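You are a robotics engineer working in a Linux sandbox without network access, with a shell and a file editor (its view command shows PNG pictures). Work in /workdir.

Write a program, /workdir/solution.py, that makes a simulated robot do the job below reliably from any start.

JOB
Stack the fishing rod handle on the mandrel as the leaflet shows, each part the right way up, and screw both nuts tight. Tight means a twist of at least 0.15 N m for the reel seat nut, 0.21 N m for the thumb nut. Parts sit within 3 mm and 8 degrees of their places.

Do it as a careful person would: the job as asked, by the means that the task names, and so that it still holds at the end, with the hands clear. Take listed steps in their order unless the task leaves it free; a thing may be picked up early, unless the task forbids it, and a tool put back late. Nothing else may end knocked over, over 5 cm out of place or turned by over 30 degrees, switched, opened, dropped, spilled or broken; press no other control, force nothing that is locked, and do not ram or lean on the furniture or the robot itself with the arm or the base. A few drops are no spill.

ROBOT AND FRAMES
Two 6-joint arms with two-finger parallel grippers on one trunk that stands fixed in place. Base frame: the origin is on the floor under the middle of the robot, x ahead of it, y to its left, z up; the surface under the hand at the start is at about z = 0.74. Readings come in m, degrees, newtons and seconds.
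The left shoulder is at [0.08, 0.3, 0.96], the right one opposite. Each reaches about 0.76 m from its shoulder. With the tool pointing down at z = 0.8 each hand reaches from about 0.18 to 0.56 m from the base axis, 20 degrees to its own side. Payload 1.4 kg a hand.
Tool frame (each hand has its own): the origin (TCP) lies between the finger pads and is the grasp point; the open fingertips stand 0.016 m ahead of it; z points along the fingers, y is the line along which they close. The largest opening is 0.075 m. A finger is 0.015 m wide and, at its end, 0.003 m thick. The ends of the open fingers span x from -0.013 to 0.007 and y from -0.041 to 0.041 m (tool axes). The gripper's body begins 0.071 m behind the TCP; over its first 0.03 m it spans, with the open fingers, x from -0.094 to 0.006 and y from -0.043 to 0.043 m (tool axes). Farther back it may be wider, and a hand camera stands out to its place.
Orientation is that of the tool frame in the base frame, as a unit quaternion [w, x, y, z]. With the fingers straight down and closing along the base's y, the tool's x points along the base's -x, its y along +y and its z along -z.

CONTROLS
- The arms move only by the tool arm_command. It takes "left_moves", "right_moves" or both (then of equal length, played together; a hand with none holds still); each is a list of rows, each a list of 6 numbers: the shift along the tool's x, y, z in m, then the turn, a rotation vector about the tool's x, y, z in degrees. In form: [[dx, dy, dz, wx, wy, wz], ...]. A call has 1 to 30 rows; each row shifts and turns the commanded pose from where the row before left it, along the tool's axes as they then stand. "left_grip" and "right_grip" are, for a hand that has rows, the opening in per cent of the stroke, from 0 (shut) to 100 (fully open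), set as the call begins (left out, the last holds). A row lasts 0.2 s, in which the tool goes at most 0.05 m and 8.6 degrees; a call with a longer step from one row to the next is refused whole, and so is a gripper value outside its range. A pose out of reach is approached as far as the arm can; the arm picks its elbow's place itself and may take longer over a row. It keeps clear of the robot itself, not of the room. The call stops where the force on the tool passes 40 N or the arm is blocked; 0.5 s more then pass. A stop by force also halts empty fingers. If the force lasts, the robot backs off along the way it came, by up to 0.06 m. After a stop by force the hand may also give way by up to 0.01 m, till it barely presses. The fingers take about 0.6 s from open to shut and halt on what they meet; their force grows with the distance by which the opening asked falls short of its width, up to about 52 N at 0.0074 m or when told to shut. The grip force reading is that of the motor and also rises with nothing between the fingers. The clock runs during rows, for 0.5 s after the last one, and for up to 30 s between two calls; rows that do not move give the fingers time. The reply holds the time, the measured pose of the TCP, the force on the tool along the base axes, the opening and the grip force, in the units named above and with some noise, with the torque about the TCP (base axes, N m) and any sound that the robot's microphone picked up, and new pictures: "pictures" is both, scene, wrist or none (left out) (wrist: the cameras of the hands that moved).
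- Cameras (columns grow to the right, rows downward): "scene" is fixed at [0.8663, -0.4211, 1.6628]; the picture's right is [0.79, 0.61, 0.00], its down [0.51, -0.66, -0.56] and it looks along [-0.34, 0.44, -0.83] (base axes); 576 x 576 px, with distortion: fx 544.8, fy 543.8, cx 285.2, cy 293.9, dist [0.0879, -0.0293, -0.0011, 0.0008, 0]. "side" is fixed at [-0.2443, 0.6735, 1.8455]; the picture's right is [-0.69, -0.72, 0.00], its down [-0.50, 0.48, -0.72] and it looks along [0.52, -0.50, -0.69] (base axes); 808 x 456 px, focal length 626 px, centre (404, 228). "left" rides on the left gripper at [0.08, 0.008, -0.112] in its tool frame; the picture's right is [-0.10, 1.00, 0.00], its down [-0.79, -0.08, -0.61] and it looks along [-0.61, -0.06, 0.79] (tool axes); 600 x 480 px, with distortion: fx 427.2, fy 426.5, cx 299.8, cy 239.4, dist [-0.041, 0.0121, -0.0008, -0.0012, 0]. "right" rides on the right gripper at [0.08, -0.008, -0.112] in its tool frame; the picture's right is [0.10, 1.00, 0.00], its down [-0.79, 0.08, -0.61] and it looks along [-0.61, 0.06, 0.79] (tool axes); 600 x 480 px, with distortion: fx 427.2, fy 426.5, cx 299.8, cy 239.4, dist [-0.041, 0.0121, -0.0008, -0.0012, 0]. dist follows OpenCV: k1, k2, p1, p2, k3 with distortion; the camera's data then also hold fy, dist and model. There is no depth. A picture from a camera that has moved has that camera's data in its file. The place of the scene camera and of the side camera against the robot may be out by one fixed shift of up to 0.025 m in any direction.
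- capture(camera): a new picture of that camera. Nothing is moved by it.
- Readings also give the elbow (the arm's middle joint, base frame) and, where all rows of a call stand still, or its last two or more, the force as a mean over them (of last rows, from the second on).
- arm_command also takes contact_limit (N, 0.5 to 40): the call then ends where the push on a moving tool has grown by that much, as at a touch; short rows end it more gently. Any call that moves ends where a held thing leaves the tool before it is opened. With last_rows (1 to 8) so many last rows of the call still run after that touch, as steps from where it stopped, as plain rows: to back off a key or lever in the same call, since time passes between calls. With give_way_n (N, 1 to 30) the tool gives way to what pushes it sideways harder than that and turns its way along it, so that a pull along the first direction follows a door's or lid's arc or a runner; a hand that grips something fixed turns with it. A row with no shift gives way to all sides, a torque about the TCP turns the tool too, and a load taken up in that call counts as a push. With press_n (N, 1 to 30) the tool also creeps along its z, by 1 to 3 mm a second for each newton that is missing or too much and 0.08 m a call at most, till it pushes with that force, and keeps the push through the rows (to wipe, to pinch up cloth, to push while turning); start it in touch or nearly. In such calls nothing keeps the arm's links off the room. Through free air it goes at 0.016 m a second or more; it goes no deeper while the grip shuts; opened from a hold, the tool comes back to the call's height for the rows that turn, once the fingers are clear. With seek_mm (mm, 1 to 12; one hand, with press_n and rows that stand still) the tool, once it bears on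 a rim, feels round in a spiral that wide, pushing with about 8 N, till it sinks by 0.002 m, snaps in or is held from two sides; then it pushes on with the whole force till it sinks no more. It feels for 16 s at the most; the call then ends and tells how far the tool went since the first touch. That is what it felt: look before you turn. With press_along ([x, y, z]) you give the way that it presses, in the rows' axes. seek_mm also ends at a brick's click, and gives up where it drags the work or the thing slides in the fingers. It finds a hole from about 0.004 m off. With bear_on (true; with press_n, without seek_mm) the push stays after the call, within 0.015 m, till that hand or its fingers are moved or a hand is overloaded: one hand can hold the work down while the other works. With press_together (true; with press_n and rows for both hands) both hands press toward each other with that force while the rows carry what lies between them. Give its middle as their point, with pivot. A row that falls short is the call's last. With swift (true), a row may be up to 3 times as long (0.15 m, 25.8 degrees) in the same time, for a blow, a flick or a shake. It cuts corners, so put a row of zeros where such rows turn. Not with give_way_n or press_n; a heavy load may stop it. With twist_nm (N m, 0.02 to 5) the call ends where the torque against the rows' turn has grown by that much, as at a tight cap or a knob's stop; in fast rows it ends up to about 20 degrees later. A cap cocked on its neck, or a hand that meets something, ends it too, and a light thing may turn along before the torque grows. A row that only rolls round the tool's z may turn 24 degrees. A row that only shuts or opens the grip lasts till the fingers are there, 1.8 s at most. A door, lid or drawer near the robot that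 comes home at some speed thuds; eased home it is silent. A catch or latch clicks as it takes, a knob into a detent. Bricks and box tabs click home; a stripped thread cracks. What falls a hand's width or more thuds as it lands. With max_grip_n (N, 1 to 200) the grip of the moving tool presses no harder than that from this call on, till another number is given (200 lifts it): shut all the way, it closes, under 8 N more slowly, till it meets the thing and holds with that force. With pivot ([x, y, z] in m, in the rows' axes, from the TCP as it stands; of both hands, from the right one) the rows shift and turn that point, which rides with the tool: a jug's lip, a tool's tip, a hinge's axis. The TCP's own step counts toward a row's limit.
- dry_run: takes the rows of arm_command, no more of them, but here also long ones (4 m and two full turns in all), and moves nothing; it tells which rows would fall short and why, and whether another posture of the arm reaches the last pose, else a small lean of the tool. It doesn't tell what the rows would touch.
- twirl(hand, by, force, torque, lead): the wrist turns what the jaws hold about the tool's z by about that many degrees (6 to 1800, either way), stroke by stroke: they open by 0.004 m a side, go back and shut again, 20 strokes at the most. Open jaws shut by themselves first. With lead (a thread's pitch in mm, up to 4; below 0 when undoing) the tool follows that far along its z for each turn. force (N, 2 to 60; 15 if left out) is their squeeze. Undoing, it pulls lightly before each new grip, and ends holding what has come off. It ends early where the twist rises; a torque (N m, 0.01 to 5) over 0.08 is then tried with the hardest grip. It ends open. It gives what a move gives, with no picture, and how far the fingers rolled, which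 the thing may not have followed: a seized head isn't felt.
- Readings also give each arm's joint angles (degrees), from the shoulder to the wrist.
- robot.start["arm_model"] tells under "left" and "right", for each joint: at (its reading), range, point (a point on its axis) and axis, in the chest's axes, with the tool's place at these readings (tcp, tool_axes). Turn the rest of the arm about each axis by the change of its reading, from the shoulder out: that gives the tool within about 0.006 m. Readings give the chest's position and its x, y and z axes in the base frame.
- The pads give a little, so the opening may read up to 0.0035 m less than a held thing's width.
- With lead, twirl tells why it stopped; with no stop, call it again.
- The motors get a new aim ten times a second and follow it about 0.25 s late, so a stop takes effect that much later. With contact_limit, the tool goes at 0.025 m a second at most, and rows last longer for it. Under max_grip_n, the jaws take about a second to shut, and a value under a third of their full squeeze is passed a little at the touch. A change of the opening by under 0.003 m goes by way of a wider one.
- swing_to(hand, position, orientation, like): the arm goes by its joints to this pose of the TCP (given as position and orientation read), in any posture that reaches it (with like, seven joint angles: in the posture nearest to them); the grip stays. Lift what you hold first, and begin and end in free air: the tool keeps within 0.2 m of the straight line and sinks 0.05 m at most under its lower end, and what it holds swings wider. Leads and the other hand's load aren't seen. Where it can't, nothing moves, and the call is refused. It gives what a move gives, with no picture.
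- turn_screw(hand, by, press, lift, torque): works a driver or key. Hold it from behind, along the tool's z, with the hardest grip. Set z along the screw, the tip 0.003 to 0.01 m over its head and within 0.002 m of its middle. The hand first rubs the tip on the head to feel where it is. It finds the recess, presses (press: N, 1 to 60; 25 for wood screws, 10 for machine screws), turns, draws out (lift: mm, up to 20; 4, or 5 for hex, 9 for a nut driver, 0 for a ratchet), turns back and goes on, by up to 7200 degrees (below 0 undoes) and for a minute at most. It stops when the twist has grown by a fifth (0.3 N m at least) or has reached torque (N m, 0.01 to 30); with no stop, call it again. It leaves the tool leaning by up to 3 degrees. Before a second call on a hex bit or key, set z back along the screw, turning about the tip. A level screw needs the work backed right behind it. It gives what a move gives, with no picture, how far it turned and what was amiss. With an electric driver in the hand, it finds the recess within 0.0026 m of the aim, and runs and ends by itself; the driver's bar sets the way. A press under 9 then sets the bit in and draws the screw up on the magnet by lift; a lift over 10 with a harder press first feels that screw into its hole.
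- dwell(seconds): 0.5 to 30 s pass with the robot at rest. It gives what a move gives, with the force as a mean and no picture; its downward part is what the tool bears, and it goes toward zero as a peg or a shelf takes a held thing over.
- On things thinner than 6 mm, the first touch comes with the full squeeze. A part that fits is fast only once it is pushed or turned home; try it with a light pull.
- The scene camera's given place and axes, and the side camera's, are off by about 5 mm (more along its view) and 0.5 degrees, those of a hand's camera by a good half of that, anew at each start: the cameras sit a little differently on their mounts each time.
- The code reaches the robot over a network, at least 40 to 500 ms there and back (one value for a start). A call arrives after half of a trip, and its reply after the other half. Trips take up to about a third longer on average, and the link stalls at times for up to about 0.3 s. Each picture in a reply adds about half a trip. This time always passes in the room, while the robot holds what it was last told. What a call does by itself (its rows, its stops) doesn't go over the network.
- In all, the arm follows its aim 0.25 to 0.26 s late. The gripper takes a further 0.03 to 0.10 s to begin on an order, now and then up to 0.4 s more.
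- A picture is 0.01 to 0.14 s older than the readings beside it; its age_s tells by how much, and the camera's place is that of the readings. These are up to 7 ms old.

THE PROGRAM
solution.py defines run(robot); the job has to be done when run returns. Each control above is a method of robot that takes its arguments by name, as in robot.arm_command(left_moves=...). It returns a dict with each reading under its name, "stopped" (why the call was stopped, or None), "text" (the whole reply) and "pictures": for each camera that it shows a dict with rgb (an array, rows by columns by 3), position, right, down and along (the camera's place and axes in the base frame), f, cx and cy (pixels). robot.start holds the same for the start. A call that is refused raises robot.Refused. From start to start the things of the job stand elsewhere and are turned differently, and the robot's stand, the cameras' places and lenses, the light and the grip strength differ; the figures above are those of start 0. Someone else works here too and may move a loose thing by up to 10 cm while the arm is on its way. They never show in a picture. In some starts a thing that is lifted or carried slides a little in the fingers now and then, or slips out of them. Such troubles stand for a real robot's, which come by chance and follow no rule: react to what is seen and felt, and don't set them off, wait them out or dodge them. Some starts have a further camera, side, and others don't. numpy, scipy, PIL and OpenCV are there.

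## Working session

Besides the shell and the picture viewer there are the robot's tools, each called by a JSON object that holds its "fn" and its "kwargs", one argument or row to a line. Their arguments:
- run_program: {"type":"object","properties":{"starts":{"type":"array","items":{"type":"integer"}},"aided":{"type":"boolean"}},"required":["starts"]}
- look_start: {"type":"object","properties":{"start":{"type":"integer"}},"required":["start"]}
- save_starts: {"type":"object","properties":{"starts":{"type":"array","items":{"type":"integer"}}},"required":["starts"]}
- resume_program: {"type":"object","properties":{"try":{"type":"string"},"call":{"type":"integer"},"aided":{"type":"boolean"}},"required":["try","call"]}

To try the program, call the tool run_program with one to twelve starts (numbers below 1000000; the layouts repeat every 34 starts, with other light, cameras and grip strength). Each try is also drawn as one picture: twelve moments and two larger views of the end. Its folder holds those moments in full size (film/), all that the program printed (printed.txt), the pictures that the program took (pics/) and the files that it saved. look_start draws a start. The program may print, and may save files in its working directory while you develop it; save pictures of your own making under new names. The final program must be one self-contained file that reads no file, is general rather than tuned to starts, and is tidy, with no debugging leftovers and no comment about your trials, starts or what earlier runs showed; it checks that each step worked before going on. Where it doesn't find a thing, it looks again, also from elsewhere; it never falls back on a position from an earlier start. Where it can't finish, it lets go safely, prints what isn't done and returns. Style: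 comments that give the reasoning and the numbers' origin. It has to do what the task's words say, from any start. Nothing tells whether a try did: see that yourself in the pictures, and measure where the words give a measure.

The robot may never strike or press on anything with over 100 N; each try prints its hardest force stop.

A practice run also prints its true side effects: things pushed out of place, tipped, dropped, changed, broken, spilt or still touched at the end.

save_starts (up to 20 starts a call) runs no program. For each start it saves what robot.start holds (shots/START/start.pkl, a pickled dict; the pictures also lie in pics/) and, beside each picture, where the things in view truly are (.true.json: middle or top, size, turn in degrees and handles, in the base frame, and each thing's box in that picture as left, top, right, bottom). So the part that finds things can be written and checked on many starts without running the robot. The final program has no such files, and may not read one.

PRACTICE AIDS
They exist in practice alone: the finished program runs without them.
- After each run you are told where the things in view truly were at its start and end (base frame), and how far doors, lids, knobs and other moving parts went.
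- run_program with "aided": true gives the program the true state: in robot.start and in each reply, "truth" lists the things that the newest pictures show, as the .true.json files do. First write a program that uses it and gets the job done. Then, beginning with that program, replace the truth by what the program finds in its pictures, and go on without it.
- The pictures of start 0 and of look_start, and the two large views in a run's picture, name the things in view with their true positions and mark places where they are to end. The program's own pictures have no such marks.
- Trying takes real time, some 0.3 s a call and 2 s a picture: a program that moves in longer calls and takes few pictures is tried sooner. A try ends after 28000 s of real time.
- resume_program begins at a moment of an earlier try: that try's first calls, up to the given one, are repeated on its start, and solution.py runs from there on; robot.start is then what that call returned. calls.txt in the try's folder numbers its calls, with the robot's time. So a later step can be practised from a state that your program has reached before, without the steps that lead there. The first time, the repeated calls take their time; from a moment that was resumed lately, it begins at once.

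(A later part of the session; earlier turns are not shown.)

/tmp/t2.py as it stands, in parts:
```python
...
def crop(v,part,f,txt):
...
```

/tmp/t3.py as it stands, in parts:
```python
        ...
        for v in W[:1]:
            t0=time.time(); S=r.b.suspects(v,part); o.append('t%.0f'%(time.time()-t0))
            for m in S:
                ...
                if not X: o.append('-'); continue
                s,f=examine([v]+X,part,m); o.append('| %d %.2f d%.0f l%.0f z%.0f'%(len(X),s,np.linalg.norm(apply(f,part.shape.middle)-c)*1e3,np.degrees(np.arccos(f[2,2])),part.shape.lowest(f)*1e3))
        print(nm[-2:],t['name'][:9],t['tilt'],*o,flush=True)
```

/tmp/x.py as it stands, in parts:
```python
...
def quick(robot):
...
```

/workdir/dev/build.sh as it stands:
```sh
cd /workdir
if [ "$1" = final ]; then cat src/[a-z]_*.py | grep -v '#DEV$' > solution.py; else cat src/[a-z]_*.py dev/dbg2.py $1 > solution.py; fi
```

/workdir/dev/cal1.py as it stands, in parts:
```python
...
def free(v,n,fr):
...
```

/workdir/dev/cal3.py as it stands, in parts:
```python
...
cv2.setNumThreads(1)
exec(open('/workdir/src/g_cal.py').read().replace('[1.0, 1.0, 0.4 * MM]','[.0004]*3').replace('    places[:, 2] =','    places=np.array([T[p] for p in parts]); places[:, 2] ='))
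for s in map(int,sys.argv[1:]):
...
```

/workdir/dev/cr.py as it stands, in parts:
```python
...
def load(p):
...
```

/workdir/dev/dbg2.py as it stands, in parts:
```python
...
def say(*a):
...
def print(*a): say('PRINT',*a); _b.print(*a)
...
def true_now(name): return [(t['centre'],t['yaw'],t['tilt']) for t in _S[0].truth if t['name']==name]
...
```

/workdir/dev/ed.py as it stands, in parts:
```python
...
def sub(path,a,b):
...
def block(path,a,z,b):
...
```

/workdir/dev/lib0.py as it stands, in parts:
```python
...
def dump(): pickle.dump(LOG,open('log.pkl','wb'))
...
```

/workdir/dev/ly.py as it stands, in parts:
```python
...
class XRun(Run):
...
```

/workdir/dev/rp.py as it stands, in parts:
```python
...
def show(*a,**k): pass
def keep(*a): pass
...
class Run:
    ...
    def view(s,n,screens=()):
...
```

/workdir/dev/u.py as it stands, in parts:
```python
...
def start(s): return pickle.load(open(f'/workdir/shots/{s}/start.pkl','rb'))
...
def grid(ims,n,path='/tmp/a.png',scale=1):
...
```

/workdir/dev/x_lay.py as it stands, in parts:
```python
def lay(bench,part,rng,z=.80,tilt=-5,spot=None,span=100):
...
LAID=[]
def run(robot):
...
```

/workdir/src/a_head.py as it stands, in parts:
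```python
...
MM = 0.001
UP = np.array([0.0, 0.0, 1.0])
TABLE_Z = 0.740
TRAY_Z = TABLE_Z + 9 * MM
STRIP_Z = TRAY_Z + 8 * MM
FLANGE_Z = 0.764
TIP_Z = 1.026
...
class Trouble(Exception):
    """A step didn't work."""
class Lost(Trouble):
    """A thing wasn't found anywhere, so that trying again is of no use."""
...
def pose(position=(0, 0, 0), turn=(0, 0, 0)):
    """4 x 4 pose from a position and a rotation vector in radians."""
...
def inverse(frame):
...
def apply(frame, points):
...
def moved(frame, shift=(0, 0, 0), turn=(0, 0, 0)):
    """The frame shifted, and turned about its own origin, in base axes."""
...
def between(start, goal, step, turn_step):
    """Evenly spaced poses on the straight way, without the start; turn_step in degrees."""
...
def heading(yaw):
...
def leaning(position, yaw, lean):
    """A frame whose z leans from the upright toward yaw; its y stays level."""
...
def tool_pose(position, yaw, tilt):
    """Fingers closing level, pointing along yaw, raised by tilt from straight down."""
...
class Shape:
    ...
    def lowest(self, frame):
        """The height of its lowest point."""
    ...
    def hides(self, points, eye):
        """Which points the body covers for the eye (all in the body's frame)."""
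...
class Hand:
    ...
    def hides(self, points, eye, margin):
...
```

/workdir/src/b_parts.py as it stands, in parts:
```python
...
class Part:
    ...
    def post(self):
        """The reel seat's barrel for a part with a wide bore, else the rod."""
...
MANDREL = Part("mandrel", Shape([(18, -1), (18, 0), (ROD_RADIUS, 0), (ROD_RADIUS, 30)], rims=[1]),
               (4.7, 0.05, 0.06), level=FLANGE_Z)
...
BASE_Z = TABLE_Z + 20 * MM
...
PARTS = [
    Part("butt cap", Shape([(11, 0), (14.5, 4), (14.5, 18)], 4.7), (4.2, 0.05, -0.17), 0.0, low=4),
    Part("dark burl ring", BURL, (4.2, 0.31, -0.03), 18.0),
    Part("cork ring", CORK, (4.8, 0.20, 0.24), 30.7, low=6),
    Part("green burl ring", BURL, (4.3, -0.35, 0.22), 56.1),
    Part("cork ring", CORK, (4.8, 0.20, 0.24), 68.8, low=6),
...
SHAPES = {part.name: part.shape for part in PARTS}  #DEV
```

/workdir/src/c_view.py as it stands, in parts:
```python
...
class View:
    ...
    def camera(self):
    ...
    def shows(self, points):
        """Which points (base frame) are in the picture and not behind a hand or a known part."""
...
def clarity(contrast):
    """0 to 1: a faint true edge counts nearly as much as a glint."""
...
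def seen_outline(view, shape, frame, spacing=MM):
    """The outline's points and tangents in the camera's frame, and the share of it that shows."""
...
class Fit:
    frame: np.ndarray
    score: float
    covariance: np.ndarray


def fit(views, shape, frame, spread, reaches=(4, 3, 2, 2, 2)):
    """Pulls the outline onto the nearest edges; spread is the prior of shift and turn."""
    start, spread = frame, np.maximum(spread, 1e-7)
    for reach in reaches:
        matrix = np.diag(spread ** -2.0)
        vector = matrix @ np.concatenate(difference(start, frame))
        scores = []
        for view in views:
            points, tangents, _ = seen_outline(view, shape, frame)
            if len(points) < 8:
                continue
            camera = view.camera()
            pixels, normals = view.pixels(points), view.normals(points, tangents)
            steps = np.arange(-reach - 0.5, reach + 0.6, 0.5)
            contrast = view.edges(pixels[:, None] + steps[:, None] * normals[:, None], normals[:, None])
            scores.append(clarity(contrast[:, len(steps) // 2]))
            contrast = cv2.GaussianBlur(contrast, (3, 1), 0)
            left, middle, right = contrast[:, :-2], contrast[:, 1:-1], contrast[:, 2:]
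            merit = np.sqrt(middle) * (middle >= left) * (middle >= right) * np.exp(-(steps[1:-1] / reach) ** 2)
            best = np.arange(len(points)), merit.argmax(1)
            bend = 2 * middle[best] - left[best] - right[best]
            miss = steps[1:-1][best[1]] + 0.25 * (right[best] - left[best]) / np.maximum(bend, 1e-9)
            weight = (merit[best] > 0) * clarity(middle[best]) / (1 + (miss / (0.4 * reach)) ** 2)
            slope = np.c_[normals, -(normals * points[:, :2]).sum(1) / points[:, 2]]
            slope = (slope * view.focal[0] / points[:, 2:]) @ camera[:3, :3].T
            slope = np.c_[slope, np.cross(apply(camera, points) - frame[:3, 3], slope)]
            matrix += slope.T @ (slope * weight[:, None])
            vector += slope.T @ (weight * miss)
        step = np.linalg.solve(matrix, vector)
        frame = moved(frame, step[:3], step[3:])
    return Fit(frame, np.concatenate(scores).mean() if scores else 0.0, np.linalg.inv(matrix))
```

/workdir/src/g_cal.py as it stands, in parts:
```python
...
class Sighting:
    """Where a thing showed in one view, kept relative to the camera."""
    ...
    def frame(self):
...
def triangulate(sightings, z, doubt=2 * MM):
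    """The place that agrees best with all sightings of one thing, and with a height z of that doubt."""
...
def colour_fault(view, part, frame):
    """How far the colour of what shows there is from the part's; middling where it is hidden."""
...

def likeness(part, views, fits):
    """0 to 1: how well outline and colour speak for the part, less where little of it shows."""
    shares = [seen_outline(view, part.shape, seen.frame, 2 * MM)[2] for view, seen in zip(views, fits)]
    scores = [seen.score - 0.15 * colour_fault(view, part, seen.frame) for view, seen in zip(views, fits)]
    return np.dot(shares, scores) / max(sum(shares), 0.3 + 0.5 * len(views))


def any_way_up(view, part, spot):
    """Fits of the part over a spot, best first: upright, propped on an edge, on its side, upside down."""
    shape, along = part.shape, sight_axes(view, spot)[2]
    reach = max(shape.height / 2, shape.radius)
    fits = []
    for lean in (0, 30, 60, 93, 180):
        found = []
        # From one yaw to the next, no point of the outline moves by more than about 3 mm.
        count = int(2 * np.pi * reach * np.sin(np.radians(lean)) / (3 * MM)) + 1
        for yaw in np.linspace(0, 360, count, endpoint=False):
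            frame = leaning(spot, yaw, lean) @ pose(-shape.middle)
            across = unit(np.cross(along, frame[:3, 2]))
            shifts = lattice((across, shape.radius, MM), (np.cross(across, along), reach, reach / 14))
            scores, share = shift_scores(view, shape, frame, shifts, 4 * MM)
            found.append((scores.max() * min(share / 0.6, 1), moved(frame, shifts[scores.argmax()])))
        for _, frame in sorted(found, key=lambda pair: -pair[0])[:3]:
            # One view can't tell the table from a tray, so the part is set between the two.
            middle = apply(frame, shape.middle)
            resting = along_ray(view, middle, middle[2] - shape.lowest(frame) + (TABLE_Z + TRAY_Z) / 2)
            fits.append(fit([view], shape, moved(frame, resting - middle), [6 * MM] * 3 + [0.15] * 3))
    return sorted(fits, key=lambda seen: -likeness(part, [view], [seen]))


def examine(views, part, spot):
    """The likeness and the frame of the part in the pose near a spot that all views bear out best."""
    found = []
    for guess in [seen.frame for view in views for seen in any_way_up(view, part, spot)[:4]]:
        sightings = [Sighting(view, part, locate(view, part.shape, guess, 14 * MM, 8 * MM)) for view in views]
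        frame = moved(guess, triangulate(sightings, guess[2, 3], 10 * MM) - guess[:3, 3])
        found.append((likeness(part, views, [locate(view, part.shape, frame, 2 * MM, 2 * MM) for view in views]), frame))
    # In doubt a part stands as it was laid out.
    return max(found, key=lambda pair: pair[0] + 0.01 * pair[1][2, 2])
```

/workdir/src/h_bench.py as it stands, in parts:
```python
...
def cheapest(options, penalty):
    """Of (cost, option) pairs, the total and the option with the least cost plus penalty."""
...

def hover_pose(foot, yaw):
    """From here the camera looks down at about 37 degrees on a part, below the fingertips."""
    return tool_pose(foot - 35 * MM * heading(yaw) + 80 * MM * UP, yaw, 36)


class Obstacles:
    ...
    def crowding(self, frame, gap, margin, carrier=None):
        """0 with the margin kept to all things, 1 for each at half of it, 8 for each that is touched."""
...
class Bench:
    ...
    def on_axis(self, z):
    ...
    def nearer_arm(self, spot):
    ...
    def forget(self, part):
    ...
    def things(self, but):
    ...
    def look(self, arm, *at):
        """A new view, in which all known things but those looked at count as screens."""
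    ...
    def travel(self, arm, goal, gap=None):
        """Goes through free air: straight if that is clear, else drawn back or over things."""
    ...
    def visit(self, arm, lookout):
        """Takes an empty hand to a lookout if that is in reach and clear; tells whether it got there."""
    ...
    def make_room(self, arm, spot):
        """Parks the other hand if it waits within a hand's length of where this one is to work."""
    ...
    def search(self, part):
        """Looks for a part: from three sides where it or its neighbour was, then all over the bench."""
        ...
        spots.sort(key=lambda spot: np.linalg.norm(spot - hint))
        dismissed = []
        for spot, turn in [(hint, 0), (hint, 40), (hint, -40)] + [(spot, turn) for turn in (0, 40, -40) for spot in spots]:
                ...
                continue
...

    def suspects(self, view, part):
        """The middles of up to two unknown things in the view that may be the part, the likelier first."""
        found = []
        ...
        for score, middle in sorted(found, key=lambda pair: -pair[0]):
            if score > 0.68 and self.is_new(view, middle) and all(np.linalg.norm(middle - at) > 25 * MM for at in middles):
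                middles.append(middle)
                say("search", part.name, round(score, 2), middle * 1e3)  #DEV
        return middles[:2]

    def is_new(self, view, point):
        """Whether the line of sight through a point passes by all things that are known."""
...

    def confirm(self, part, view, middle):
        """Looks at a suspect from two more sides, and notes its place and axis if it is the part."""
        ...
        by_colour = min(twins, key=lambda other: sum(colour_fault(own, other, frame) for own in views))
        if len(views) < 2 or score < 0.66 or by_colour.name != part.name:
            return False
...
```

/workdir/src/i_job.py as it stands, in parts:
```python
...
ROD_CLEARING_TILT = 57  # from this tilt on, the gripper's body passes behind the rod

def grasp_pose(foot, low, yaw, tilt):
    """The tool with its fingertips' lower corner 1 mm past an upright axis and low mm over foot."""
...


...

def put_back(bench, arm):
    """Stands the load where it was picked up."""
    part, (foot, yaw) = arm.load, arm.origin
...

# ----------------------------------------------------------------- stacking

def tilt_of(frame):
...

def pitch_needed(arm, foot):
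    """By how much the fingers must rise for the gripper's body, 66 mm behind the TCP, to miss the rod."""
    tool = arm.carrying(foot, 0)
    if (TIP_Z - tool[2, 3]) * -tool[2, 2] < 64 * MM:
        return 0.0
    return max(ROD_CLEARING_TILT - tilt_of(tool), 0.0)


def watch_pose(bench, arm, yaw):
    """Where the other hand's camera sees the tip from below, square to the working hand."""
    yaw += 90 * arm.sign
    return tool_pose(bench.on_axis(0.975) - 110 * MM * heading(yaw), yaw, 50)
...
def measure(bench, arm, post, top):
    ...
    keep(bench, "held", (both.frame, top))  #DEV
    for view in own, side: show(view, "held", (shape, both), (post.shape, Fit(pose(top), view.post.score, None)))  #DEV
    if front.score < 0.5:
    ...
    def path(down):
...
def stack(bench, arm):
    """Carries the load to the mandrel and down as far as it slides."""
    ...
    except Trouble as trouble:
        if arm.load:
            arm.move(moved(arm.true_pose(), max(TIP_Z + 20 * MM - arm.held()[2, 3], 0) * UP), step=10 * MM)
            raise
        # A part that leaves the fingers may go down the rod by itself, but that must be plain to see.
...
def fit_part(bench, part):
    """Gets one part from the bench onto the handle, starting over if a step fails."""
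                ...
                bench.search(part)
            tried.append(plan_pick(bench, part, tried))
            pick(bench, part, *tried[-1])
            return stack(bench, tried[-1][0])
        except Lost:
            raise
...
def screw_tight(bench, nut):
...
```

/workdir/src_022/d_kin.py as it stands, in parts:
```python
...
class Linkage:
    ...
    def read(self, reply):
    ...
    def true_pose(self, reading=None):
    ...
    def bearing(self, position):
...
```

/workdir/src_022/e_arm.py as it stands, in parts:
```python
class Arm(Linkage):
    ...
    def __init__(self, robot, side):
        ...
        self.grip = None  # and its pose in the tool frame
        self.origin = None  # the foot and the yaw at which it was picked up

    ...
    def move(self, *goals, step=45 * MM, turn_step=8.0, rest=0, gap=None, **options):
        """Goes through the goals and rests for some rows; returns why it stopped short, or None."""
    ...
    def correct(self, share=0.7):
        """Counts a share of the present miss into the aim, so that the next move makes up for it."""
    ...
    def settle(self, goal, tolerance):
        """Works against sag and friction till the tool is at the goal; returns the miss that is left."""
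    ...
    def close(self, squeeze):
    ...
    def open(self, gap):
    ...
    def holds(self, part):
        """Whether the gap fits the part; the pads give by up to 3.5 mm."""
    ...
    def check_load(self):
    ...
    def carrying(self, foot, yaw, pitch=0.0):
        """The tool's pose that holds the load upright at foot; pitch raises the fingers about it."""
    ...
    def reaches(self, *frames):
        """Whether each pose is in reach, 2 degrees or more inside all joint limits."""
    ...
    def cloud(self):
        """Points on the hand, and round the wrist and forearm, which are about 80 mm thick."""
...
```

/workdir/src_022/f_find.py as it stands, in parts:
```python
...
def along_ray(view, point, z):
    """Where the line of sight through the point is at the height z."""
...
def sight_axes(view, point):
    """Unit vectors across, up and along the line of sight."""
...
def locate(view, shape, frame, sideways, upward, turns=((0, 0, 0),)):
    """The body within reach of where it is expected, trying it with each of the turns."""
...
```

```bash
cd /workdir && cat > /tmp/p4.py <<'EOF'
import sys; sys.path.insert(0,'dev')
from ed import *
block('src/i_job.py','def grasp_pose','# ----------------------------------------------------------------- stacking','''def grasp_pose(foot, low, yaw, tilt, lean=0.0):
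    """The tool with its fingertips' lower corner low mm along a part that leans away from it by lean."""
    # Slanting fingers cover the axis with their corner 1 mm past it. Fingers that run along
    # the axis or square to it need half, or all, of their end's width of 10 mm more.
    past = np.interp(tilt + lean, [0, 40, 58, 90], [-5, 1, 1, 5])
    low = low + np.interp(tilt + lean, [-45, -10, 58, 90], [10, 0, 0, -2])
    corner = apply(leaning(foot, yaw, lean), [past * MM, 0, low * MM])
    return tool_pose(corner, yaw, tilt) @ pose([-5.5 * MM, 0, -16 * MM])


@dataclass
class Plan:
    """How a part is to be picked up."""
    arm: Arm
    low: float
    yaw: float
    tilt: float
    lean: float

    def grasp(self, foot, above=0.0):
        return grasp_pose(foot + above * UP, self.low, self.yaw, self.tilt, self.lean)

    def hover(self, foot):
        return hover_pose(foot, self.yaw, min(self.tilt + 15, 36))

    def direct(self, bench):
        """Whether the part can go over the tip in this grip; 105 degrees is just past level fingers."""
        over_tip, tilt = bench.on_axis(TIP_Z + 20 * MM), self.tilt + self.lean
        return 40 <= tilt <= 105 and self.arm.reaches(grasp_pose(over_tip, self.low, self.arm.bearing(over_tip), tilt))


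def plan_pick(bench, part, failed):
    """The plan with the most room round the part and a free view of it, unlike those that failed."""
    foot, axis, obstacles = bench.places[part], bench.axes[part], bench.obstacles(but=[part])
    if axis[2] < -0.5:
        raise Lost(f"the {part.name} lies upside down, and the wrists can't turn it over")
    # The fingertips can reach below a thin part only while it lies on its strip.
    low = part.low if abs(foot[2] - STRIP_Z) < 4 * MM else max(part.low, 0.0)
    near = [(shape, at) for shape, at in bench.things([part]) if np.linalg.norm(at - foot) < 0.16]

    def cost(plan):
        again = sum(plan.arm is other.arm and abs(plan.yaw - other.yaw) < 10 for other in failed)
        stretch = np.linalg.norm(foot - plan.arm.points[0])
        steeper = np.clip(52 - plan.tilt - plan.lean, -50, 15)
        return (abs(plan.yaw - plan.arm.bearing(foot)) / 100 + max(steeper / 15, -steeper / 60) + 3 * stretch
                + 10 * abs(axis @ heading(plan.yaw + 90)) + again)

    def penalty(plan):
        grasp, hover = plan.grasp(foot), plan.hover(foot)
        if not plan.arm.reaches(grasp, *between(grasp, hover, 30 * MM, 90)):
            return np.inf
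        eye = apply(plan.grasp(foot, 18 * MM), [80 * MM, 0, -112 * MM])
        hidden = sum(shape.hides(part.shape.cloud() + foot - at, eye - at).mean() for shape, at in near)
        return (2 * hidden + 4 * (not plan.direct(bench)) + obstacles.crowding(hover, part.opening, 25 * MM)
                + max(obstacles.crowding(grasp, gap, 14 * MM) for gap in (part.opening, 2 * part.shape.radius)))

    plans = []
    for arm, turn, tilt in product(bench.arms, range(-114, 115, 6), (58, 55, 52, 49, 46, 40, 25, 10, 0, -10)):
        yaw = arm.bearing(foot) + turn
        # The fingers close square to the axis; only steep ones can be turned far by the last joint.
        if foot[1] * arm.sign > -0.12 and abs(axis @ heading(yaw + 90)) < 0.15 and (abs(turn) < 85 or tilt < 40):
            plans.append(Plan(arm, low, yaw, tilt, np.degrees(np.arctan2(axis @ heading(yaw), axis[2]))))
    total, plan = cheapest([(cost(plan), plan) for plan in plans], penalty)  #DEV
    say("plan", plan.arm.side, round(plan.yaw), round(plan.yaw - plan.arm.bearing(foot)), plan.tilt, round(plan.lean), round(penalty(plan), 2))  #DEV
    return plan  #DEV
    return cheapest([(cost(plan), plan) for plan in plans], penalty)[1]


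def sight(bench, plan, part, foot, reach):
    """A sighting of the part near foot; someone may have moved it while the arm was on its way."""
    view, (x, y, z) = bench.look(plan.arm, part), bench.axes[part]
    seen = locate(view, part.shape, leaning(foot, *np.degrees([np.arctan2(y, x), np.arccos(z)])), reach, 10 * MM)
    fault = colour_fault(view, part, seen.frame)
    show(view, f"c{fault:.1f}", (part.shape, seen))  #DEV
    say("sight", round(seen.score, 2), round(fault, 2), (seen.frame[:3, 3] - foot) * 1e3)  #DEV
    if seen.score - 0.05 * fault < 0.55:
        bench.forget(part)
        raise Trouble("it isn't where it was")
    return Sighting(view, part, seen)


def pick(bench, part, plan):
    arm, foot = plan.arm, bench.places[part]
    bench.make_room(arm, foot)
    bench.travel(arm, plan.hover(foot), part.opening)
    first = sight(bench, plan, part, foot, 10 * MM)
    foot = along_ray(first.view, first.frame()[:3, 3], foot[2])
    try:
        # The second view has another slope, and so tells the part's height as this arm has it.
        arm.settle(plan.grasp(foot, 18 * MM), 4 * MM)
        foot = triangulate([first, sight(bench, plan, part, foot, 5 * MM)], foot[2])
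        say("foot", foot * 1e3, (foot - bench.places[part]) * 1e3)  #DEV
        keep(bench, "foot", foot)  #DEV
        surprise, bench.places[part] = foot - bench.places[part], foot
        if np.linalg.norm(surprise) > 10 * MM or abs(surprise[2]) > 5 * MM:
            raise Trouble("it stands elsewhere than planned")
        arm.settle(plan.grasp(foot, 4 * MM), 1.5 * MM)
        miss = arm.settle(plan.grasp(foot), 1.5 * MM)
        # From here on the fingers may have moved it, so that a new attempt has to find it first.
        arm.origin = leaning(bench.forget(part), plan.yaw, plan.lean)
        if miss > 5 * MM:
            raise Trouble("the fingers don't get down round it")
        arm.close(part.squeeze)
        if not arm.holds(part):
            # Fingers that have shut may have ridden up into the bore: they stay shut till they are out.
            if arm.reading.gap > 2 * part.shape.bore:
                arm.open(part.opening)
            raise Trouble("the fingers didn't close on it")
        arm.load, arm.grip = part, inverse(arm.true_pose()) @ arm.origin
        arm.grip[1, 3] = 0.0  # closing centres it between the fingers
    finally:
        # A gentle start: a jerk would pull a lightly held cone out of the fingers.
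        arm.correct(1.0)
        arm.move(*[moved(arm.true_pose(), rise * MM * UP) for rise in (4, 8, 14, 22, 45)], step=15 * MM)
    arm.check_load()


def set_down(bench, arm, frame):
    """Lets go of the load with its foot and axis as in the frame."""
    part, release = arm.load, frame @ inverse(arm.grip)
    bench.make_room(arm, frame[:3, 3])
    bench.travel(arm, moved(release, 45 * MM * UP))
    arm.move(release, step=8 * MM)
    arm.open(part.opening)
    bench.places[part], bench.axes[part] = frame[:3, 3], frame[:3, 2]
    arm.move(moved(release, 45 * MM * UP), step=15 * MM)


def handy_place(bench, plan):
    """A free place on the table for the load, with its top, if it lies, as far from the arm as can be."""
    arm, obstacles = plan.arm, bench.obstacles()
    z = arm.origin[2, 3] - arm.load.shape.lowest(arm.origin) + TABLE_Z
    # A tray reaches up to 80 mm beyond the parts that were laid out on it.
    on_trays = np.array([*bench.last_seen.values(), *bench.places.values()])
    on_trays = on_trays[on_trays[:, 2] > TABLE_Z + 5 * MM]

    def penalty(frame):
        release = frame @ inverse(arm.grip)
        if not arm.reaches(release, moved(release, 45 * MM * UP), grasp_pose(frame[:3, 3], 0, arm.bearing(frame[:3, 3]), 52)):
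            return np.inf
        return (obstacles.crowding(release, arm.load.opening, 50 * MM, arm)
                + (np.linalg.norm(on_trays - frame[:3, 3], axis=1) < 80 * MM).any())

    spots = [np.array([x, y * arm.sign, z]) for x in (0.34, 0.38, 0.42, 0.46) for y in np.arange(0.06, 0.45, 0.04)]
    return cheapest([(abs(turn) / (50 if plan.lean >= 0 else -10), leaning(spot, arm.bearing(spot) + turn, plan.lean))
                     for spot in spots for turn in range(-110, 111, 10)], penalty)[1]


''')
sub('src/h_bench.py','''def hover_pose(foot, yaw):
    """From here the camera looks down at about 37 degrees on a part, below the fingertips."""
    return tool_pose(foot - 35 * MM * heading(yaw) + 80 * MM * UP, yaw, 36)''','''def hover_pose(foot, yaw, tilt=36):
    """From here the camera looks down on a part from 0.2 m, and the fingers don't hide it."""
    return tool_pose(foot - 35 * MM * heading(yaw) + 80 * MM * UP, yaw, tilt)''')
sub('src/e_arm.py','# the foot and the yaw at which it was picked up','# and where it was picked up')
block('src/i_job.py','def pitch_needed','def watch_pose','''def pitch_needed(arm, foot):
    """By how much the fingers must rise, or sink, on the load's way down to foot."""
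    tool = arm.carrying(foot, 0)
    # The gripper's body, 66 mm behind the TCP, has to miss the rod.
    least = ROD_CLEARING_TILT if (TIP_Z - tool[2, 3]) * -tool[2, 2] > 64 * MM else 0
    # At that tilt the camera is level with the fingertips, and it sinks by 3 mm a degree.
    most = ROD_CLEARING_TILT + 2 + (foot[2] + arm.load.low * MM - FLANGE_Z) / (3.5 * MM)
    return np.clip(tilt_of(tool), least, most) - tilt_of(tool)


''')
sub('src/i_job.py','''                if arm.load:
                    put_back(bench, arm)
''','''                if arm.load:
                    set_down(bench, arm, arm.origin)
''')
sub('src/i_job.py','''                put_back(bench, arm)
''','''                set_down(bench, arm, arm.origin)
''')
sub('src/i_job.py','''            tried.append(plan_pick(bench, part, tried))
            pick(bench, part, *tried[-1])
            return stack(bench, tried[-1][0])
''','''            plan = plan_pick(bench, part, tried)
            tried.append(plan)
            pick(bench, part, plan)
            if plan.direct(bench):
                return stack(bench, plan.arm)
            set_down(bench, plan.arm, handy_place(bench, plan))
''')
EOF
python3 /tmp/p4.py
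```

```text
(no output)
```

```bash
cat /tmp/bash_jobs.1000/1db34e1cd455/stdout; tail -5 /tmp/bash_jobs.1000/1db34e1cd455/stderr
```

```text
13 butt cap 93 t9 | 2 0.86 d3 l94 z739
13 dark burl 0 t10 | 2 0.97 d6 l0 z745 -
13 cork ring 0 t28 | 2 0.97 d4 l1 z746 | 2 0.57 d193 l59 z739
13 green bur 0 t7 | 2 0.91 d4 l0 z741
13 cork ring 90 t26 | 2 0.88 d3 l90 z739 | 2 0.58 d426 l86 z739
13 red burl  0 t6 | 2 0.96 d5 l0 z745
13 trim ring 0 t7 | 2 0.96 d3 l2 z747 | 2 0.53 d149 l28 z742
13 reel seat 93 t27 | 2 0.76 d7 l92 z734 | 2 0.60 d22 l61 z729
13 wooden in 90 t16 | 2 0.88 d3 l90 z739 | 2 0.63 d124 l63 z732
13 sliding h 0 t26 | 2 0.81 d4 l7 z739 | 2 0.58 d327 l32 z739
13 cushion r 0 t21 | 2 0.93 d4 l0 z755 | 2 0.73 d216 l52 z744
13 tapered f 0 t14 | 2 0.95 d6 l2 z742 | 2 0.58 d180 l54 z744
13 winding c 0 t11 | 2 0.94 d5 l3 z741 | 2 0.59 d151 l19 z754
13 clamp was 0 t5 | 2 0.94 d3 l5 z756 | 2 0.81 d309 l35 z732
13 reel seat 0 t6 | 2 0.83 d4 l1 z741 | 2 0.56 d299 l93 z740
13 thumb nut 0 t35 | 2 0.77 d4 l18 z744 | 2 0.48 d141 l51 z734
14 cork ring 90 t27 | 2 0.90 d4 l90 z741 | 2 0.70 d325 l58 z736
14 reel seat 93 t35 | 2 0.83 d4 l94 z736 | 2 0.81 d3 l92 z738
14 wooden in 90 t13 | 2 0.75 d3 l89 z739 | 2 0.81 d4 l91 z742
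14 tapered f 97 t30 | 2 0.81 d2 l97 z748 | 2 0.63 d217 l40 z744
18 butt cap 0 t15 | 2 0.95 d3 l3 z739
18 dark burl 0 t4 | 1 0.97 d5 l1 z744
18 cork ring 90 t17 | 2 0.88 d3 l90 z737 | 2 0.76 d164 l59 z728
18 green bur 0 t5 | 2 0.92 d1 l2 z740
18 cork ring 0 t14 | 2 0.96 d4 l1 z746 | 2 0.82 d94 l59 z729
18 red burl  0 t4 | 2 0.97 d4 l1 z745
18 trim ring 0 t12 | 2 0.96 d4 l2 z747 | 2 0.54 d273 l56 z739
18 reel seat 93 t43 | 2 0.80 d6 l97 z733 | 2 0.83 d5 l94 z735
18 wooden in 90 t19 | 1 0.87 d2 l90 z741
18 sliding h 180 t23 | 2 0.68 d313 l23 z747 | 2 0.74 d2 l1 z737
18 cushion r 0 t20 | 2 0.94 d4 l2 z754 | 2 0.80 d159 l23 z751
18 tapered f 97 t25 | 2 0.83 d1 l97 z739 | 2 0.67 d367 l56 z729
18 winding c 0 t12 | 2 0.87 d3 l4 z740 | 2 0.68 d164 l45 z747
18 clamp was 0 t9 | 2 0.94 d4 l3 z755 | 2 0.87 d193 l30 z740
18 reel seat 0 t12 | 1 0.77 d3 l6 z740 | 2 0.77 d432 l23 z747
18 thumb nut 0 t32 | 2 0.91 d4 l1 z740
23 butt cap 27 t16 | 2 0.90 d5 l23 z737
23 cork ring 90 t26 | 2 0.84 d3 l90 z738
23 reel seat 95 t49 | 2 0.50 d10 l95 z738 | 2 0.38 d89 l59 z750
23 wooden in 90 t29 | 2 0.78 d7 l89 z733
23 tapered f 97 t32 | 2 0.83 d2 l95 z741 -
```

```bash
cd /workdir && export OMP_NUM_THREADS=1; cat > /tmp/t4.py <<'EOF'
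import sys,time; sys.path.insert(0,'/workdir/dev')
from ly import *
exec(open('/tmp/t2.py').read().split('ims=[]')[0].split('\n',2)[2])
ims=[]; out=[]
nm=sys.argv[2]
r=XRun(nm); V=[r.view(n) for n in r.ns]; M=r.b.places[MANDREL]
for t in r.T:
    if not re.search(sys.argv[3],t['name']): continue
    part=[p for p in PARTS if p.name==t['name']][0]; c=np.array(t['centre']); o=[]; k=0
    r.b.places={copy([p for p in PARTS if p.name==q['name']][0]):np.array(q['centre'])-SHAPES[q['name']].middle for q in r.T if q is not t and q['name'] in SHAPES}; r.b.places[MANDREL]=M
    for v in V: v.screens=()
    def seeing(c): return [v for v in V if v.shows(c+np.r_[np.eye(3),-np.eye(3)]*.012).mean()>.7 and np.linalg.norm(v.camera()[:3,3]-c)<.45]
    W=seeing(c)
    for v in V: v.screens=r.b.things(())
    v=W[0]
    for m in r.b.suspects(v,part):
        X=sorted([w for w in seeing(m) if w is not v],key=lambda w:sight_axes(w,m)[2]@sight_axes(v,m)[2])[:2]
        if len(X)<2: continue
        s,f=examine([v]+X,part,m); d=np.linalg.norm(apply(f,part.shape.middle)-c)*1e3
        if d>20 and s>.66 or d<20 and s<.82:
            for w in [v]+X: q=locate(w,part.shape,f,.002,.002); ims.append(crop(w,part,q,f'{part.name[:6]} {s:.2f} {q.score:.2f} c{colour_fault(w,part,q.frame):.1f}'))
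pickle.dump(ims,open(sys.argv[1],'wb'))
EOF
(python3 /tmp/t4.py /tmp/o1 028_13 'cush|wash|thumb|hood' & python3 /tmp/t4.py /tmp/o2 028_18 'cork|hood|cush|wash|seat nut|check'; wait); python3 -c "
import sys; sys.path.insert(0,'dev')
from u import *
grid(pickle.load(open('/tmp/o1','rb'))+pickle.load(open('/tmp/o2','rb')),9)"
```

```text
(no output)
```

View /tmp/a.png

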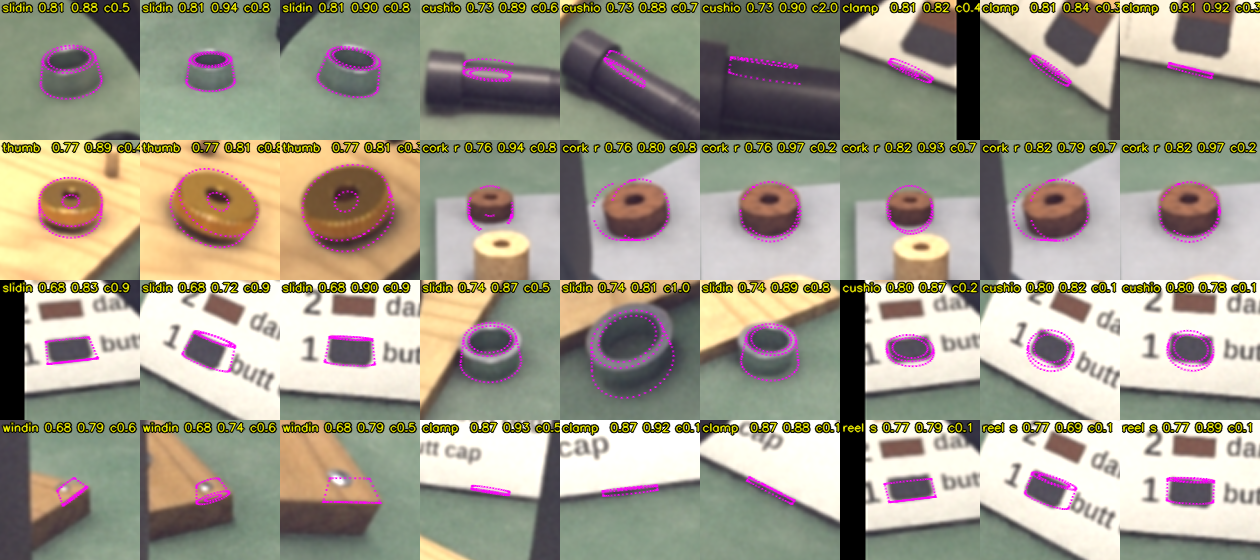

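```bash
cd /workdir && export OMP_NUM_THREADS=1; cat > /tmp/p5.py <<'EOF'
import sys; sys.path.insert(0,'dev')
from ed import *
sub('src/c_view.py','''    score: float
    covariance: np.ndarray
''','''    covariance: np.ndarray
    score: float  # the share of the outline that has an edge near it
    exactness: float  # the share that has it within about half a pixel
''')
sub('src/c_view.py','''        scores = []
''','''        marks = []
''')
sub('src/c_view.py','''            scores.append(clarity(contrast[:, len(steps) // 2]))
''','''            score = clarity(contrast[:, len(steps) // 2])
''')
sub('src/c_view.py','''            slope = np.c_[normals, -(n''','''            marks += zip(score, weight * np.exp(-miss ** 2))
            slope = np.c_[normals, -(n''')
sub('src/c_view.py','Fit(frame, np.concatenate(scores).mean() if scores else 0.0, np.linalg.inv(matrix))','Fit(frame, np.linalg.inv(matrix), *np.mean(marks or [(0, 0)], axis=0))')
sub('src/i_job.py','Fit(pose(top), view.post.score, None)','Fit(pose(top), None, view.post.score, 0)')
sub('src/g_cal.py','scores = [seen.score - 0.15 * colour','scores = [seen.exactness - 0.12 * colour')
sub('src/g_cal.py','''            fits.append(fit([view], shape, moved(frame, resting - middle), [6 * MM] * 3 + [0.15] * 3))''','''            spread = [6 * MM] * 3 + [0.15 if lean % 180 else 0.005] * 3
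            fits.append(fit([view], shape, moved(frame, resting - middle), spread))''')
sub('src/g_cal.py','''    # In doubt a part stands as it was laid out.
    return max(found, key=lambda pair: pair[0] + 0.01 * pair[1][2, 2])''','''    # In doubt a part stands flat, and as it was laid out.
    return max(found, key=lambda pair: pair[0] + 0.05 * (abs(pair[1][2, 2]) > 0.999) + 0.01 * pair[1][2, 2])''')
sub('src/h_bench.py','if score > 0.68 and','if score > 0.45 and')
sub('src/h_bench.py','score < 0.66 or by_colour.name != part.name:','score < 0.52 or by_colour.name != part.name or not self.is_new(view, apply(frame, shape.middle)):')
EOF
python3 /tmp/p5.py; sed -i "s/o.append('| %d %.2f d/o.append('| %d %.2f d/; s/t0=time.time(); S=r.b.suspects(v,part); o.append('t%.0f'%(time.time()-t0))/SC=[]; say=lambda *a: SC.append(a[2]); S=r.b.suspects(v,part); o.append(np.array(SC[:3]))/" /tmp/t3.py; (python3 /tmp/t3.py 028_13 028_14 > /tmp/o1 & python3 /tmp/t3.py 028_18 028_23 > /tmp/o2; wait); cat /tmp/o1 /tmp/o2
```

```text
Still running in the background as job /tmp/bash_jobs.1000/7d125744d39f (pid 7345).
```

```bash
cat /tmp/o1 /tmp/o2; tail -5 /tmp/bash_jobs.1000/7d125744d39f/stderr
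```

```text
13 butt cap 93 [] | 2 0.56 d3 l94 z738
13 dark burl 0 [] | 2 0.73 d6 l0 z745 -
13 cork ring 0 [] | 2 0.73 d4 l0 z746 | 2 0.33 d258 l54 z753
13 green bur 0 [] | 2 0.31 d170 l31 z740 | 2 0.60 d3 l0 z741
13 cork ring 90 [] | 2 0.66 d3 l90 z739 | 2 0.32 d429 l95 z737
13 red burl  0 [] | 2 0.73 d5 l0 z745 -
13 trim ring 0 [] | 2 0.67 d3 l0 z748
13 reel seat 93 []
13 wooden in 90 [] | 2 0.45 d116 l32 z733 | 2 0.10 d71 l87 z742
13 sliding h 0 [] | 2 0.35 d126 l37 z744 | 2 0.36 d398 l35 z746
13 cushion r 0 [] | 2 0.34 d231 l27 z740 | 2 0.34 d268 l36 z734
13 tapered f 0 [] | 2 0.68 d5 l0 z742 | 2 0.38 d180 l54 z746
13 winding c 0 [] | 2 0.21 d66 l45 z737 | 2 0.27 d121 l58 z750
13 clamp was 0 [] | 2 0.57 d3 l0 z757 | 2 0.31 d190 l88 z740
13 reel seat 0 [] | 2 0.40 d429 l29 z757 | 2 0.26 d194 l37 z736
13 thumb nut 0 [] | 2 0.33 d136 l48 z735 | 2 0.43 d3 l0 z747
14 cork ring 90 [] | 2 0.32 d325 l58 z736 -
14 reel seat 93 [] | 2 0.59 d4 l94 z736
14 wooden in 90 [] | 2 0.38 d465 l24 z744 | 2 0.41 d2 l91 z740
14 tapered f 97 [] | 2 0.40 d217 l40 z744 | 2 0.34 d433 l40 z735
18 butt cap 0 [] | 2 0.54 d3 l0 z740
18 dark burl 0 [] | 1 0.69 d5 l0 z744 | 2 0.38 d90 l0 z747
18 cork ring 90 [] | 2 0.60 d3 l90 z737 | 2 0.29 d158 l0 z731
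18 green bur 0 [] | 2 0.58 d1 l0 z740 | 2 0.29 d161 l37 z750
18 cork ring 0 [] | 2 0.72 d4 l0 z746 | 2 0.20 d122 l33 z745
18 red burl  0 [] | 2 0.69 d4 l0 z745
18 trim ring 0 [] | 2 0.64 d4 l0 z747 | 1 0.29 d273 l34 z733
18 reel seat 93 [] | 2 0.60 d5 l92 z736
18 wooden in 90 [] | 1 0.56 d2 l92 z740 | 2 0.36 d177 l57 z734
18 sliding h 180 [] | 2 0.30 d242 l31 z742 | 2 0.34 d206 l30 z744
18 cushion r 0 [] | 2 0.49 d185 l61 z738 | 2 0.25 d110 l97 z733
18 tapered f 97 [] | 2 0.58 d1 l97 z739 | 2 0.40 d206 l41 z744
18 winding c 0 [] | 2 0.36 d175 l30 z740 | 2 0.24 d253 l35 z744
18 clamp was 0 [] | 2 0.30 d128 l38 z742 | 2 0.55 d4 l0 z756
18 reel seat 0 [] | 2 0.28 d234 l30 z741 | 2 0.23 d339 l34 z747
18 thumb nut 0 [] | 2 0.58 d4 l0 z741 | 2 0.22 d255 l55 z717
23 butt cap 27 [] | 2 0.61 d5 l24 z736
23 cork ring 90 [] | 2 0.22 d130 l41 z747 | 2 0.29 d85 l39 z734
23 reel seat 95 [] | 2 0.17 d21 l97 z724
23 wooden in 90 [] | 2 0.51 d6 l91 z734
23 tapered f 97 [] - | 2 0.40 d274 l94 z741
```

```bash
cd /workdir && export OMP_NUM_THREADS=1; cat > /tmp/p6.py <<'EOF'
import sys; sys.path.insert(0,'dev')
from ed import *
block('src/g_cal.py','def likeness','def any_way_up','''def likeness(part, views, fits):
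    """How well outline and colour speak for the part: 0.6 to 0.9 for the real one, less if little of it shows."""
    shares = [seen_outline(view, part.shape, seen.frame, 2 * MM)[2] for view, seen in zip(views, fits)]
    marks = [0.6 * seen.score + 0.4 * seen.exactness - 0.12 * colour_fault(view, part, seen.frame)
             for view, seen in zip(views, fits)]
    # A ring that leans away shows as a few straight lines, like many other things; and it needs a prop.
    propped = 0.25 < abs(fits[0].frame[2, 2]) < 0.99
    return np.dot(shares, marks) / max(sum(shares), 0.3 + 0.5 * len(views)) - 0.1 * propped


''')
sub('src/g_cal.py','''    # In doubt a part stands flat, and as it was laid out.
    return max(found, key=lambda pair: pair[0] + 0.05 * (abs(pair[1][2, 2]) > 0.999) + 0.01 * pair[1][2, 2])''','''    # In doubt a part stands as it was laid out.
    return max(found, key=lambda pair: pair[0] + 0.01 * pair[1][2, 2])''')
block('src/h_bench.py','        dismissed = []','    def suspects','''        examined, best, bar = [], (0.0, None), 0.66
        for spot, turn in [(hint, 0), (hint, 40), (hint, -40)] + [(spot, turn) for turn in (0, 40, -40) for spot in spots]:
            arm = self.nearer_arm(spot)
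            yaw = arm.bearing(spot) - turn * arm.sign
            # From here the spot shows in the half of the picture that the fingers leave free.
            if not self.visit(arm, tool_pose(np.r_[spot[:2], 0.88] - 90 * MM * heading(yaw), yaw, 18)):
                continue
            view = self.look(arm)
            for middle in self.suspects(view, part):
                if best[0] < bar and sum(np.linalg.norm(middle - other) < 20 * MM for other in examined) < 2:
                    best = max(best, self.inspect(part, view, middle), key=lambda pair: pair[0])
                    examined.append(middle)
            if best[0] >= bar:
                self.note(part, best[1])
                return view
            # A middling match is believed only when more and more of the bench shows no better one.
            bar = max(bar - 0.01, 0.53)
        raise Lost(f"no {part.name} is in sight")

''')
sub('src/h_bench.py','if score > 0.45 and','if score > 0.55 and')
block('src/h_bench.py','    def confirm',None,'''    def inspect(self, part, view, middle):
        """Looks at a suspect from two more sides; returns its likeness to the part, and its frame."""
        views, arm = [view], self.nearer_arm(middle)
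        for side, tilts in ((1, (36, 20)), (-1, (15, 36))):
            if any(self.visit(arm, hover_pose(np.r_[middle[:2], 0.78], arm.bearing(middle) + side * turn, tilt))
                   for turn, tilt in product((35, 15, 60), tilts)):
                views.append(self.look(arm))
        score, frame = examine(views, part, middle)
        for own in views: show(own, f"exam {score:.2f}", (part.shape, locate(own, part.shape, frame, 2 * MM, 2 * MM)))  #DEV
        say("inspect", len(views), round(score, 2), apply(frame, part.shape.middle) * 1e3, frame[:3, 2] * 10, round(part.shape.lowest(frame) * 1e3, 1), true_now(part.name))  #DEV
        # The burl rings differ in colour alone.
        twins = [other for other in PARTS if other.shape is part.shape]
        by_colour = min(twins, key=lambda other: sum(colour_fault(own, other, frame) for own in views))
        return score * (by_colour.name == part.name and self.is_new(view, apply(frame, part.shape.middle))), frame

    def note(self, part, frame):
        """Takes a frame as the part's place and axis."""
        shape, foot = part.shape, frame[:3, 3]
        # Of a plain ring, the top is the end that is up, or else the one away from the arm.
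        if shape.reversible and frame[:3, 2] @ (2 * UP + heading(self.nearer_arm(foot).bearing(foot))) < 0:
            frame = frame @ leaning(shape.height * UP, 0, 180)
        # The heights of what it can rest on are known better than the cameras tell its own.
        gaps = np.array([TABLE_Z, TRAY_Z, BASE_Z, part.level]) - shape.lowest(frame)
        self.places[part] = frame[:3, 3] + np.clip(min(gaps, key=abs), -4 * MM, 4 * MM) * UP
        self.axes[part] = UP if frame[2, 2] > 0.99 else frame[:3, 2]
''')
sub('src/i_job.py','    bench.places[part], bench.axes[part] = frame[:3, 3], frame[:3, 2]\n','    bench.note(part, frame)\n')
EOF
python3 /tmp/p6.py; sed -i "s/SC=\[\]; say=lambda/SC=[]; sys.modules['rp'].say=lambda/" /tmp/t3.py; (python3 /tmp/t3.py 028_13 028_14 > /tmp/o1 & python3 /tmp/t3.py 028_18 028_23 > /tmp/o2; wait); cat /tmp/o1 /tmp/o2
```

```text
Still running in the background as job /tmp/bash_jobs.1000/42c6b3db7383 (pid 7427).
```

```bash
cat /tmp/o1 /tmp/o2 | sed 's/ z7[0-9]*//g; s/| 2/|/g'; tail -5 /tmp/bash_jobs.1000/42c6b3db7383/stderr
```

```text
13 butt cap 93 [0.71] | 0.74 d3 l94
13 dark burl 0 [0.86 0.6 ] | 0.87 d6 l0 -
13 cork ring 0 [0.86 0.62 0.59] | 0.87 d4 l0 | 0.41 d193 l59
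13 green bur 0 [0.76] | 0.78 d3 l0
13 cork ring 90 [0.83 0.67 0.61] | 0.79 d3 l90 | 0.48 d426 l86
13 red burl  0 [0.74] | 0.87 d5 l0
13 trim ring 0 [0.82] | 0.84 d3 l0
13 reel seat 93 [0.62] | 0.60 d7 l92
13 wooden in 90 [0.73 0.58] | 0.73 d3 l90 | 0.40 d124 l63
13 sliding h 0 [0.67 0.67 0.65] | 0.50 d452 l29 | 0.66 d4 l0
13 cushion r 0 [0.8  0.75 0.75] | 0.40 d160 l91 | 0.51 d268 l36
13 tapered f 0 [0.84] | 0.84 d5 l0
13 winding c 0 [0.78 0.63 0.61] | 0.83 d4 l0 | 0.34 d121 l58
13 clamp was 0 [0.78 0.68 0.6 ] | 0.79 d3 l0 | 0.48 d190 l88
13 reel seat 0 [0.66 0.66 0.61] | 0.49 d429 l29 | 0.66 d4 l0
13 thumb nut 0 [0.65 0.57] | 0.63 d3 l0 | 0.37 d144 l0
14 cork ring 90 [0.74 0.61 0.55] | 0.80 d4 l90 | 0.45 d325 l58
14 reel seat 93 [0.74] | 0.74 d4 l94
14 wooden in 90 [0.71] | 0.66 d2 l91
14 tapered f 97 [0.58 0.57 0.56] | 0.73 d2 l97 | 0.44 d217 l40
18 butt cap 0 [0.77] | 0.79 d3 l0
18 dark burl 0 [0.87 0.55] | 1 0.86 d5 l0 | 0.51 d90 l0
18 cork ring 90 [0.8  0.7  0.56] | 0.77 d3 l90 | 0.47 d165 l59
18 green bur 0 [0.77] | 0.78 d1 l0
18 cork ring 0 [0.87 0.58] | 0.86 d4 l0 | 0.52 d97 l59
18 red burl  0 [0.86] | 0.86 d4 l0
18 trim ring 0 [0.85] | 0.83 d4 l0
18 reel seat 93 [0.63] | 0.74 d4 l92
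18 wooden in 90 [0.72 0.61 0.6 ] | 1 0.74 d2 l89 -
18 sliding h 180 [0.71 0.62 0.59] | 0.68 d3 l180 | 0.37 d242 l31
18 cushion r 0 [0.74 0.7  0.68] | 0.79 d3 l0 | 0.52 d185 l61
18 tapered f 97 [0.76 0.56 0.55] | 0.74 d1 l97 | 0.46 d371 l94
18 winding c 0 [0.71 0.61 0.58] | 0.72 d3 l0 | 0.47 d164 l45
18 clamp was 0 [0.77 0.63 0.6 ] | 0.78 d4 l0 | 0.51 d239 l0
18 reel seat 0 [0.65 0.61 0.58] | 0.44 d245 l0 | 1 0.61 d3 l0
18 thumb nut 0 [0.78] | 0.76 d4 l0
23 butt cap 27 [0.72] | 0.69 d5 l24
23 cork ring 90 [0.7] | 0.75 d3 l90
23 reel seat 95 [0.69 0.6 ] | 0.37 d10 l95 | 0.26 d35 l59
23 wooden in 90 [0.64] | 0.68 d6 l91
23 tapered f 97 [0.73 0.63 0.6 ] | 0.72 d2 l96 | 0.44 d145 l91
```

```bash
cd /workdir && export OMP_NUM_THREADS=1; cat > /tmp/p7.py <<'EOF'
import sys; sys.path.insert(0,'dev')
from ed import *
sub('src/h_bench.py','(0.0, None), 0.66','(0.0, None), 0.64')
sub('src/h_bench.py','bar - 0.01, 0.53','bar - 0.01, 0.55')
sub('src/h_bench.py','''            for middle in self.suspects(view, part):
                if best[0] < bar and sum(np.linalg.norm(middle - other) < 20 * MM for other in examined) < 2:
                    best = max(best, self.inspect(part, view, middle), key=lambda pair: pair[0])
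                    examined.append(middle)
''','''            suspects = [middle for middle in self.suspects(view, part)
                        if sum(np.linalg.norm(middle - other) < 20 * MM for other in examined) < 2]
            for middle in suspects[:3]:
                if best[0] < bar:
                    best = max(best, self.inspect(part, view, middle), key=lambda pair: pair[0])
                    examined.append(middle)
''')
sub('src/h_bench.py','of up to two unknown','of unknown')
sub('src/h_bench.py','return middles[:2]','return middles')
sub('src/g_cal.py','''    for lean in (0, 30, 60, 93, 180):
''','''    for lean in (0, 30, 60, 93, 180) if shape.height > 5 * MM else (0, 20):
''')
EOF
python3 /tmp/p7.py; python3 - <<'EOF'
s=open('/workdir/dev/x_lay.py').read().split('def run')[0]
open('/workdir/dev/x_rec.py','w').write(s+'''def run(robot):
    robot,bench=quick(robot); rng=np.random.RandomState(SEED+int(abs(robot.start['left_position'][0])*1e4+robot.start['right_position'][2]*1e4))
    try:
        for k,part in enumerate(PARTS):
            if k in LAY: say('==',part.name); LAID.clear(); lay(bench,part,rng,tilt=40 if k in(9,13,15) else -5)
            fit_part(bench,part)
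            if part.thread and k<15: screw_tight(bench,part)
    except Trouble as t: print(t)
SEED=1; LAY=(0,2,4,7,8,10,12,13,14)
''')
EOF
sh dev/build.sh; python3 dev/fake.py 5 md 2>&1 | tail -22 | cut -c1-300
```

```text
butt cap: it left the fingers
butt cap: it isn't on the rod
dark burl ring: it isn't where it was
red burl ring: it isn't where it was
red burl ring: it left the fingers
red burl ring: it isn't on the rod
sliding hood: it isn't where it was
cushion ring: it left the fingers
reel seat nut: the seat's collar can't be held
reel seat nut: the seat's collar can't be held
reel seat nut: the seat's collar can't be held
Stopped: three attempts failed. Not done: reel seat nut, tapered foregrip, winding check, clamp washer, thumb nut.
5 t 539 cpu 102 calls 423 ['reel seat nut', 'tapered foregrip', 'winding check', 'clamp washer', 'thumb nut'] {('rod', 'butt cap'): 3.3, ('block', 'cushion ring'): 0.8, ('rod', 'reel seat nut'): -1.5}
```

```bash
cd /workdir && cat dev/cal_.py dev/x_rec.py > /tmp/x.py; sh dev/build.sh /tmp/x.py
```

```text
(no output)
```

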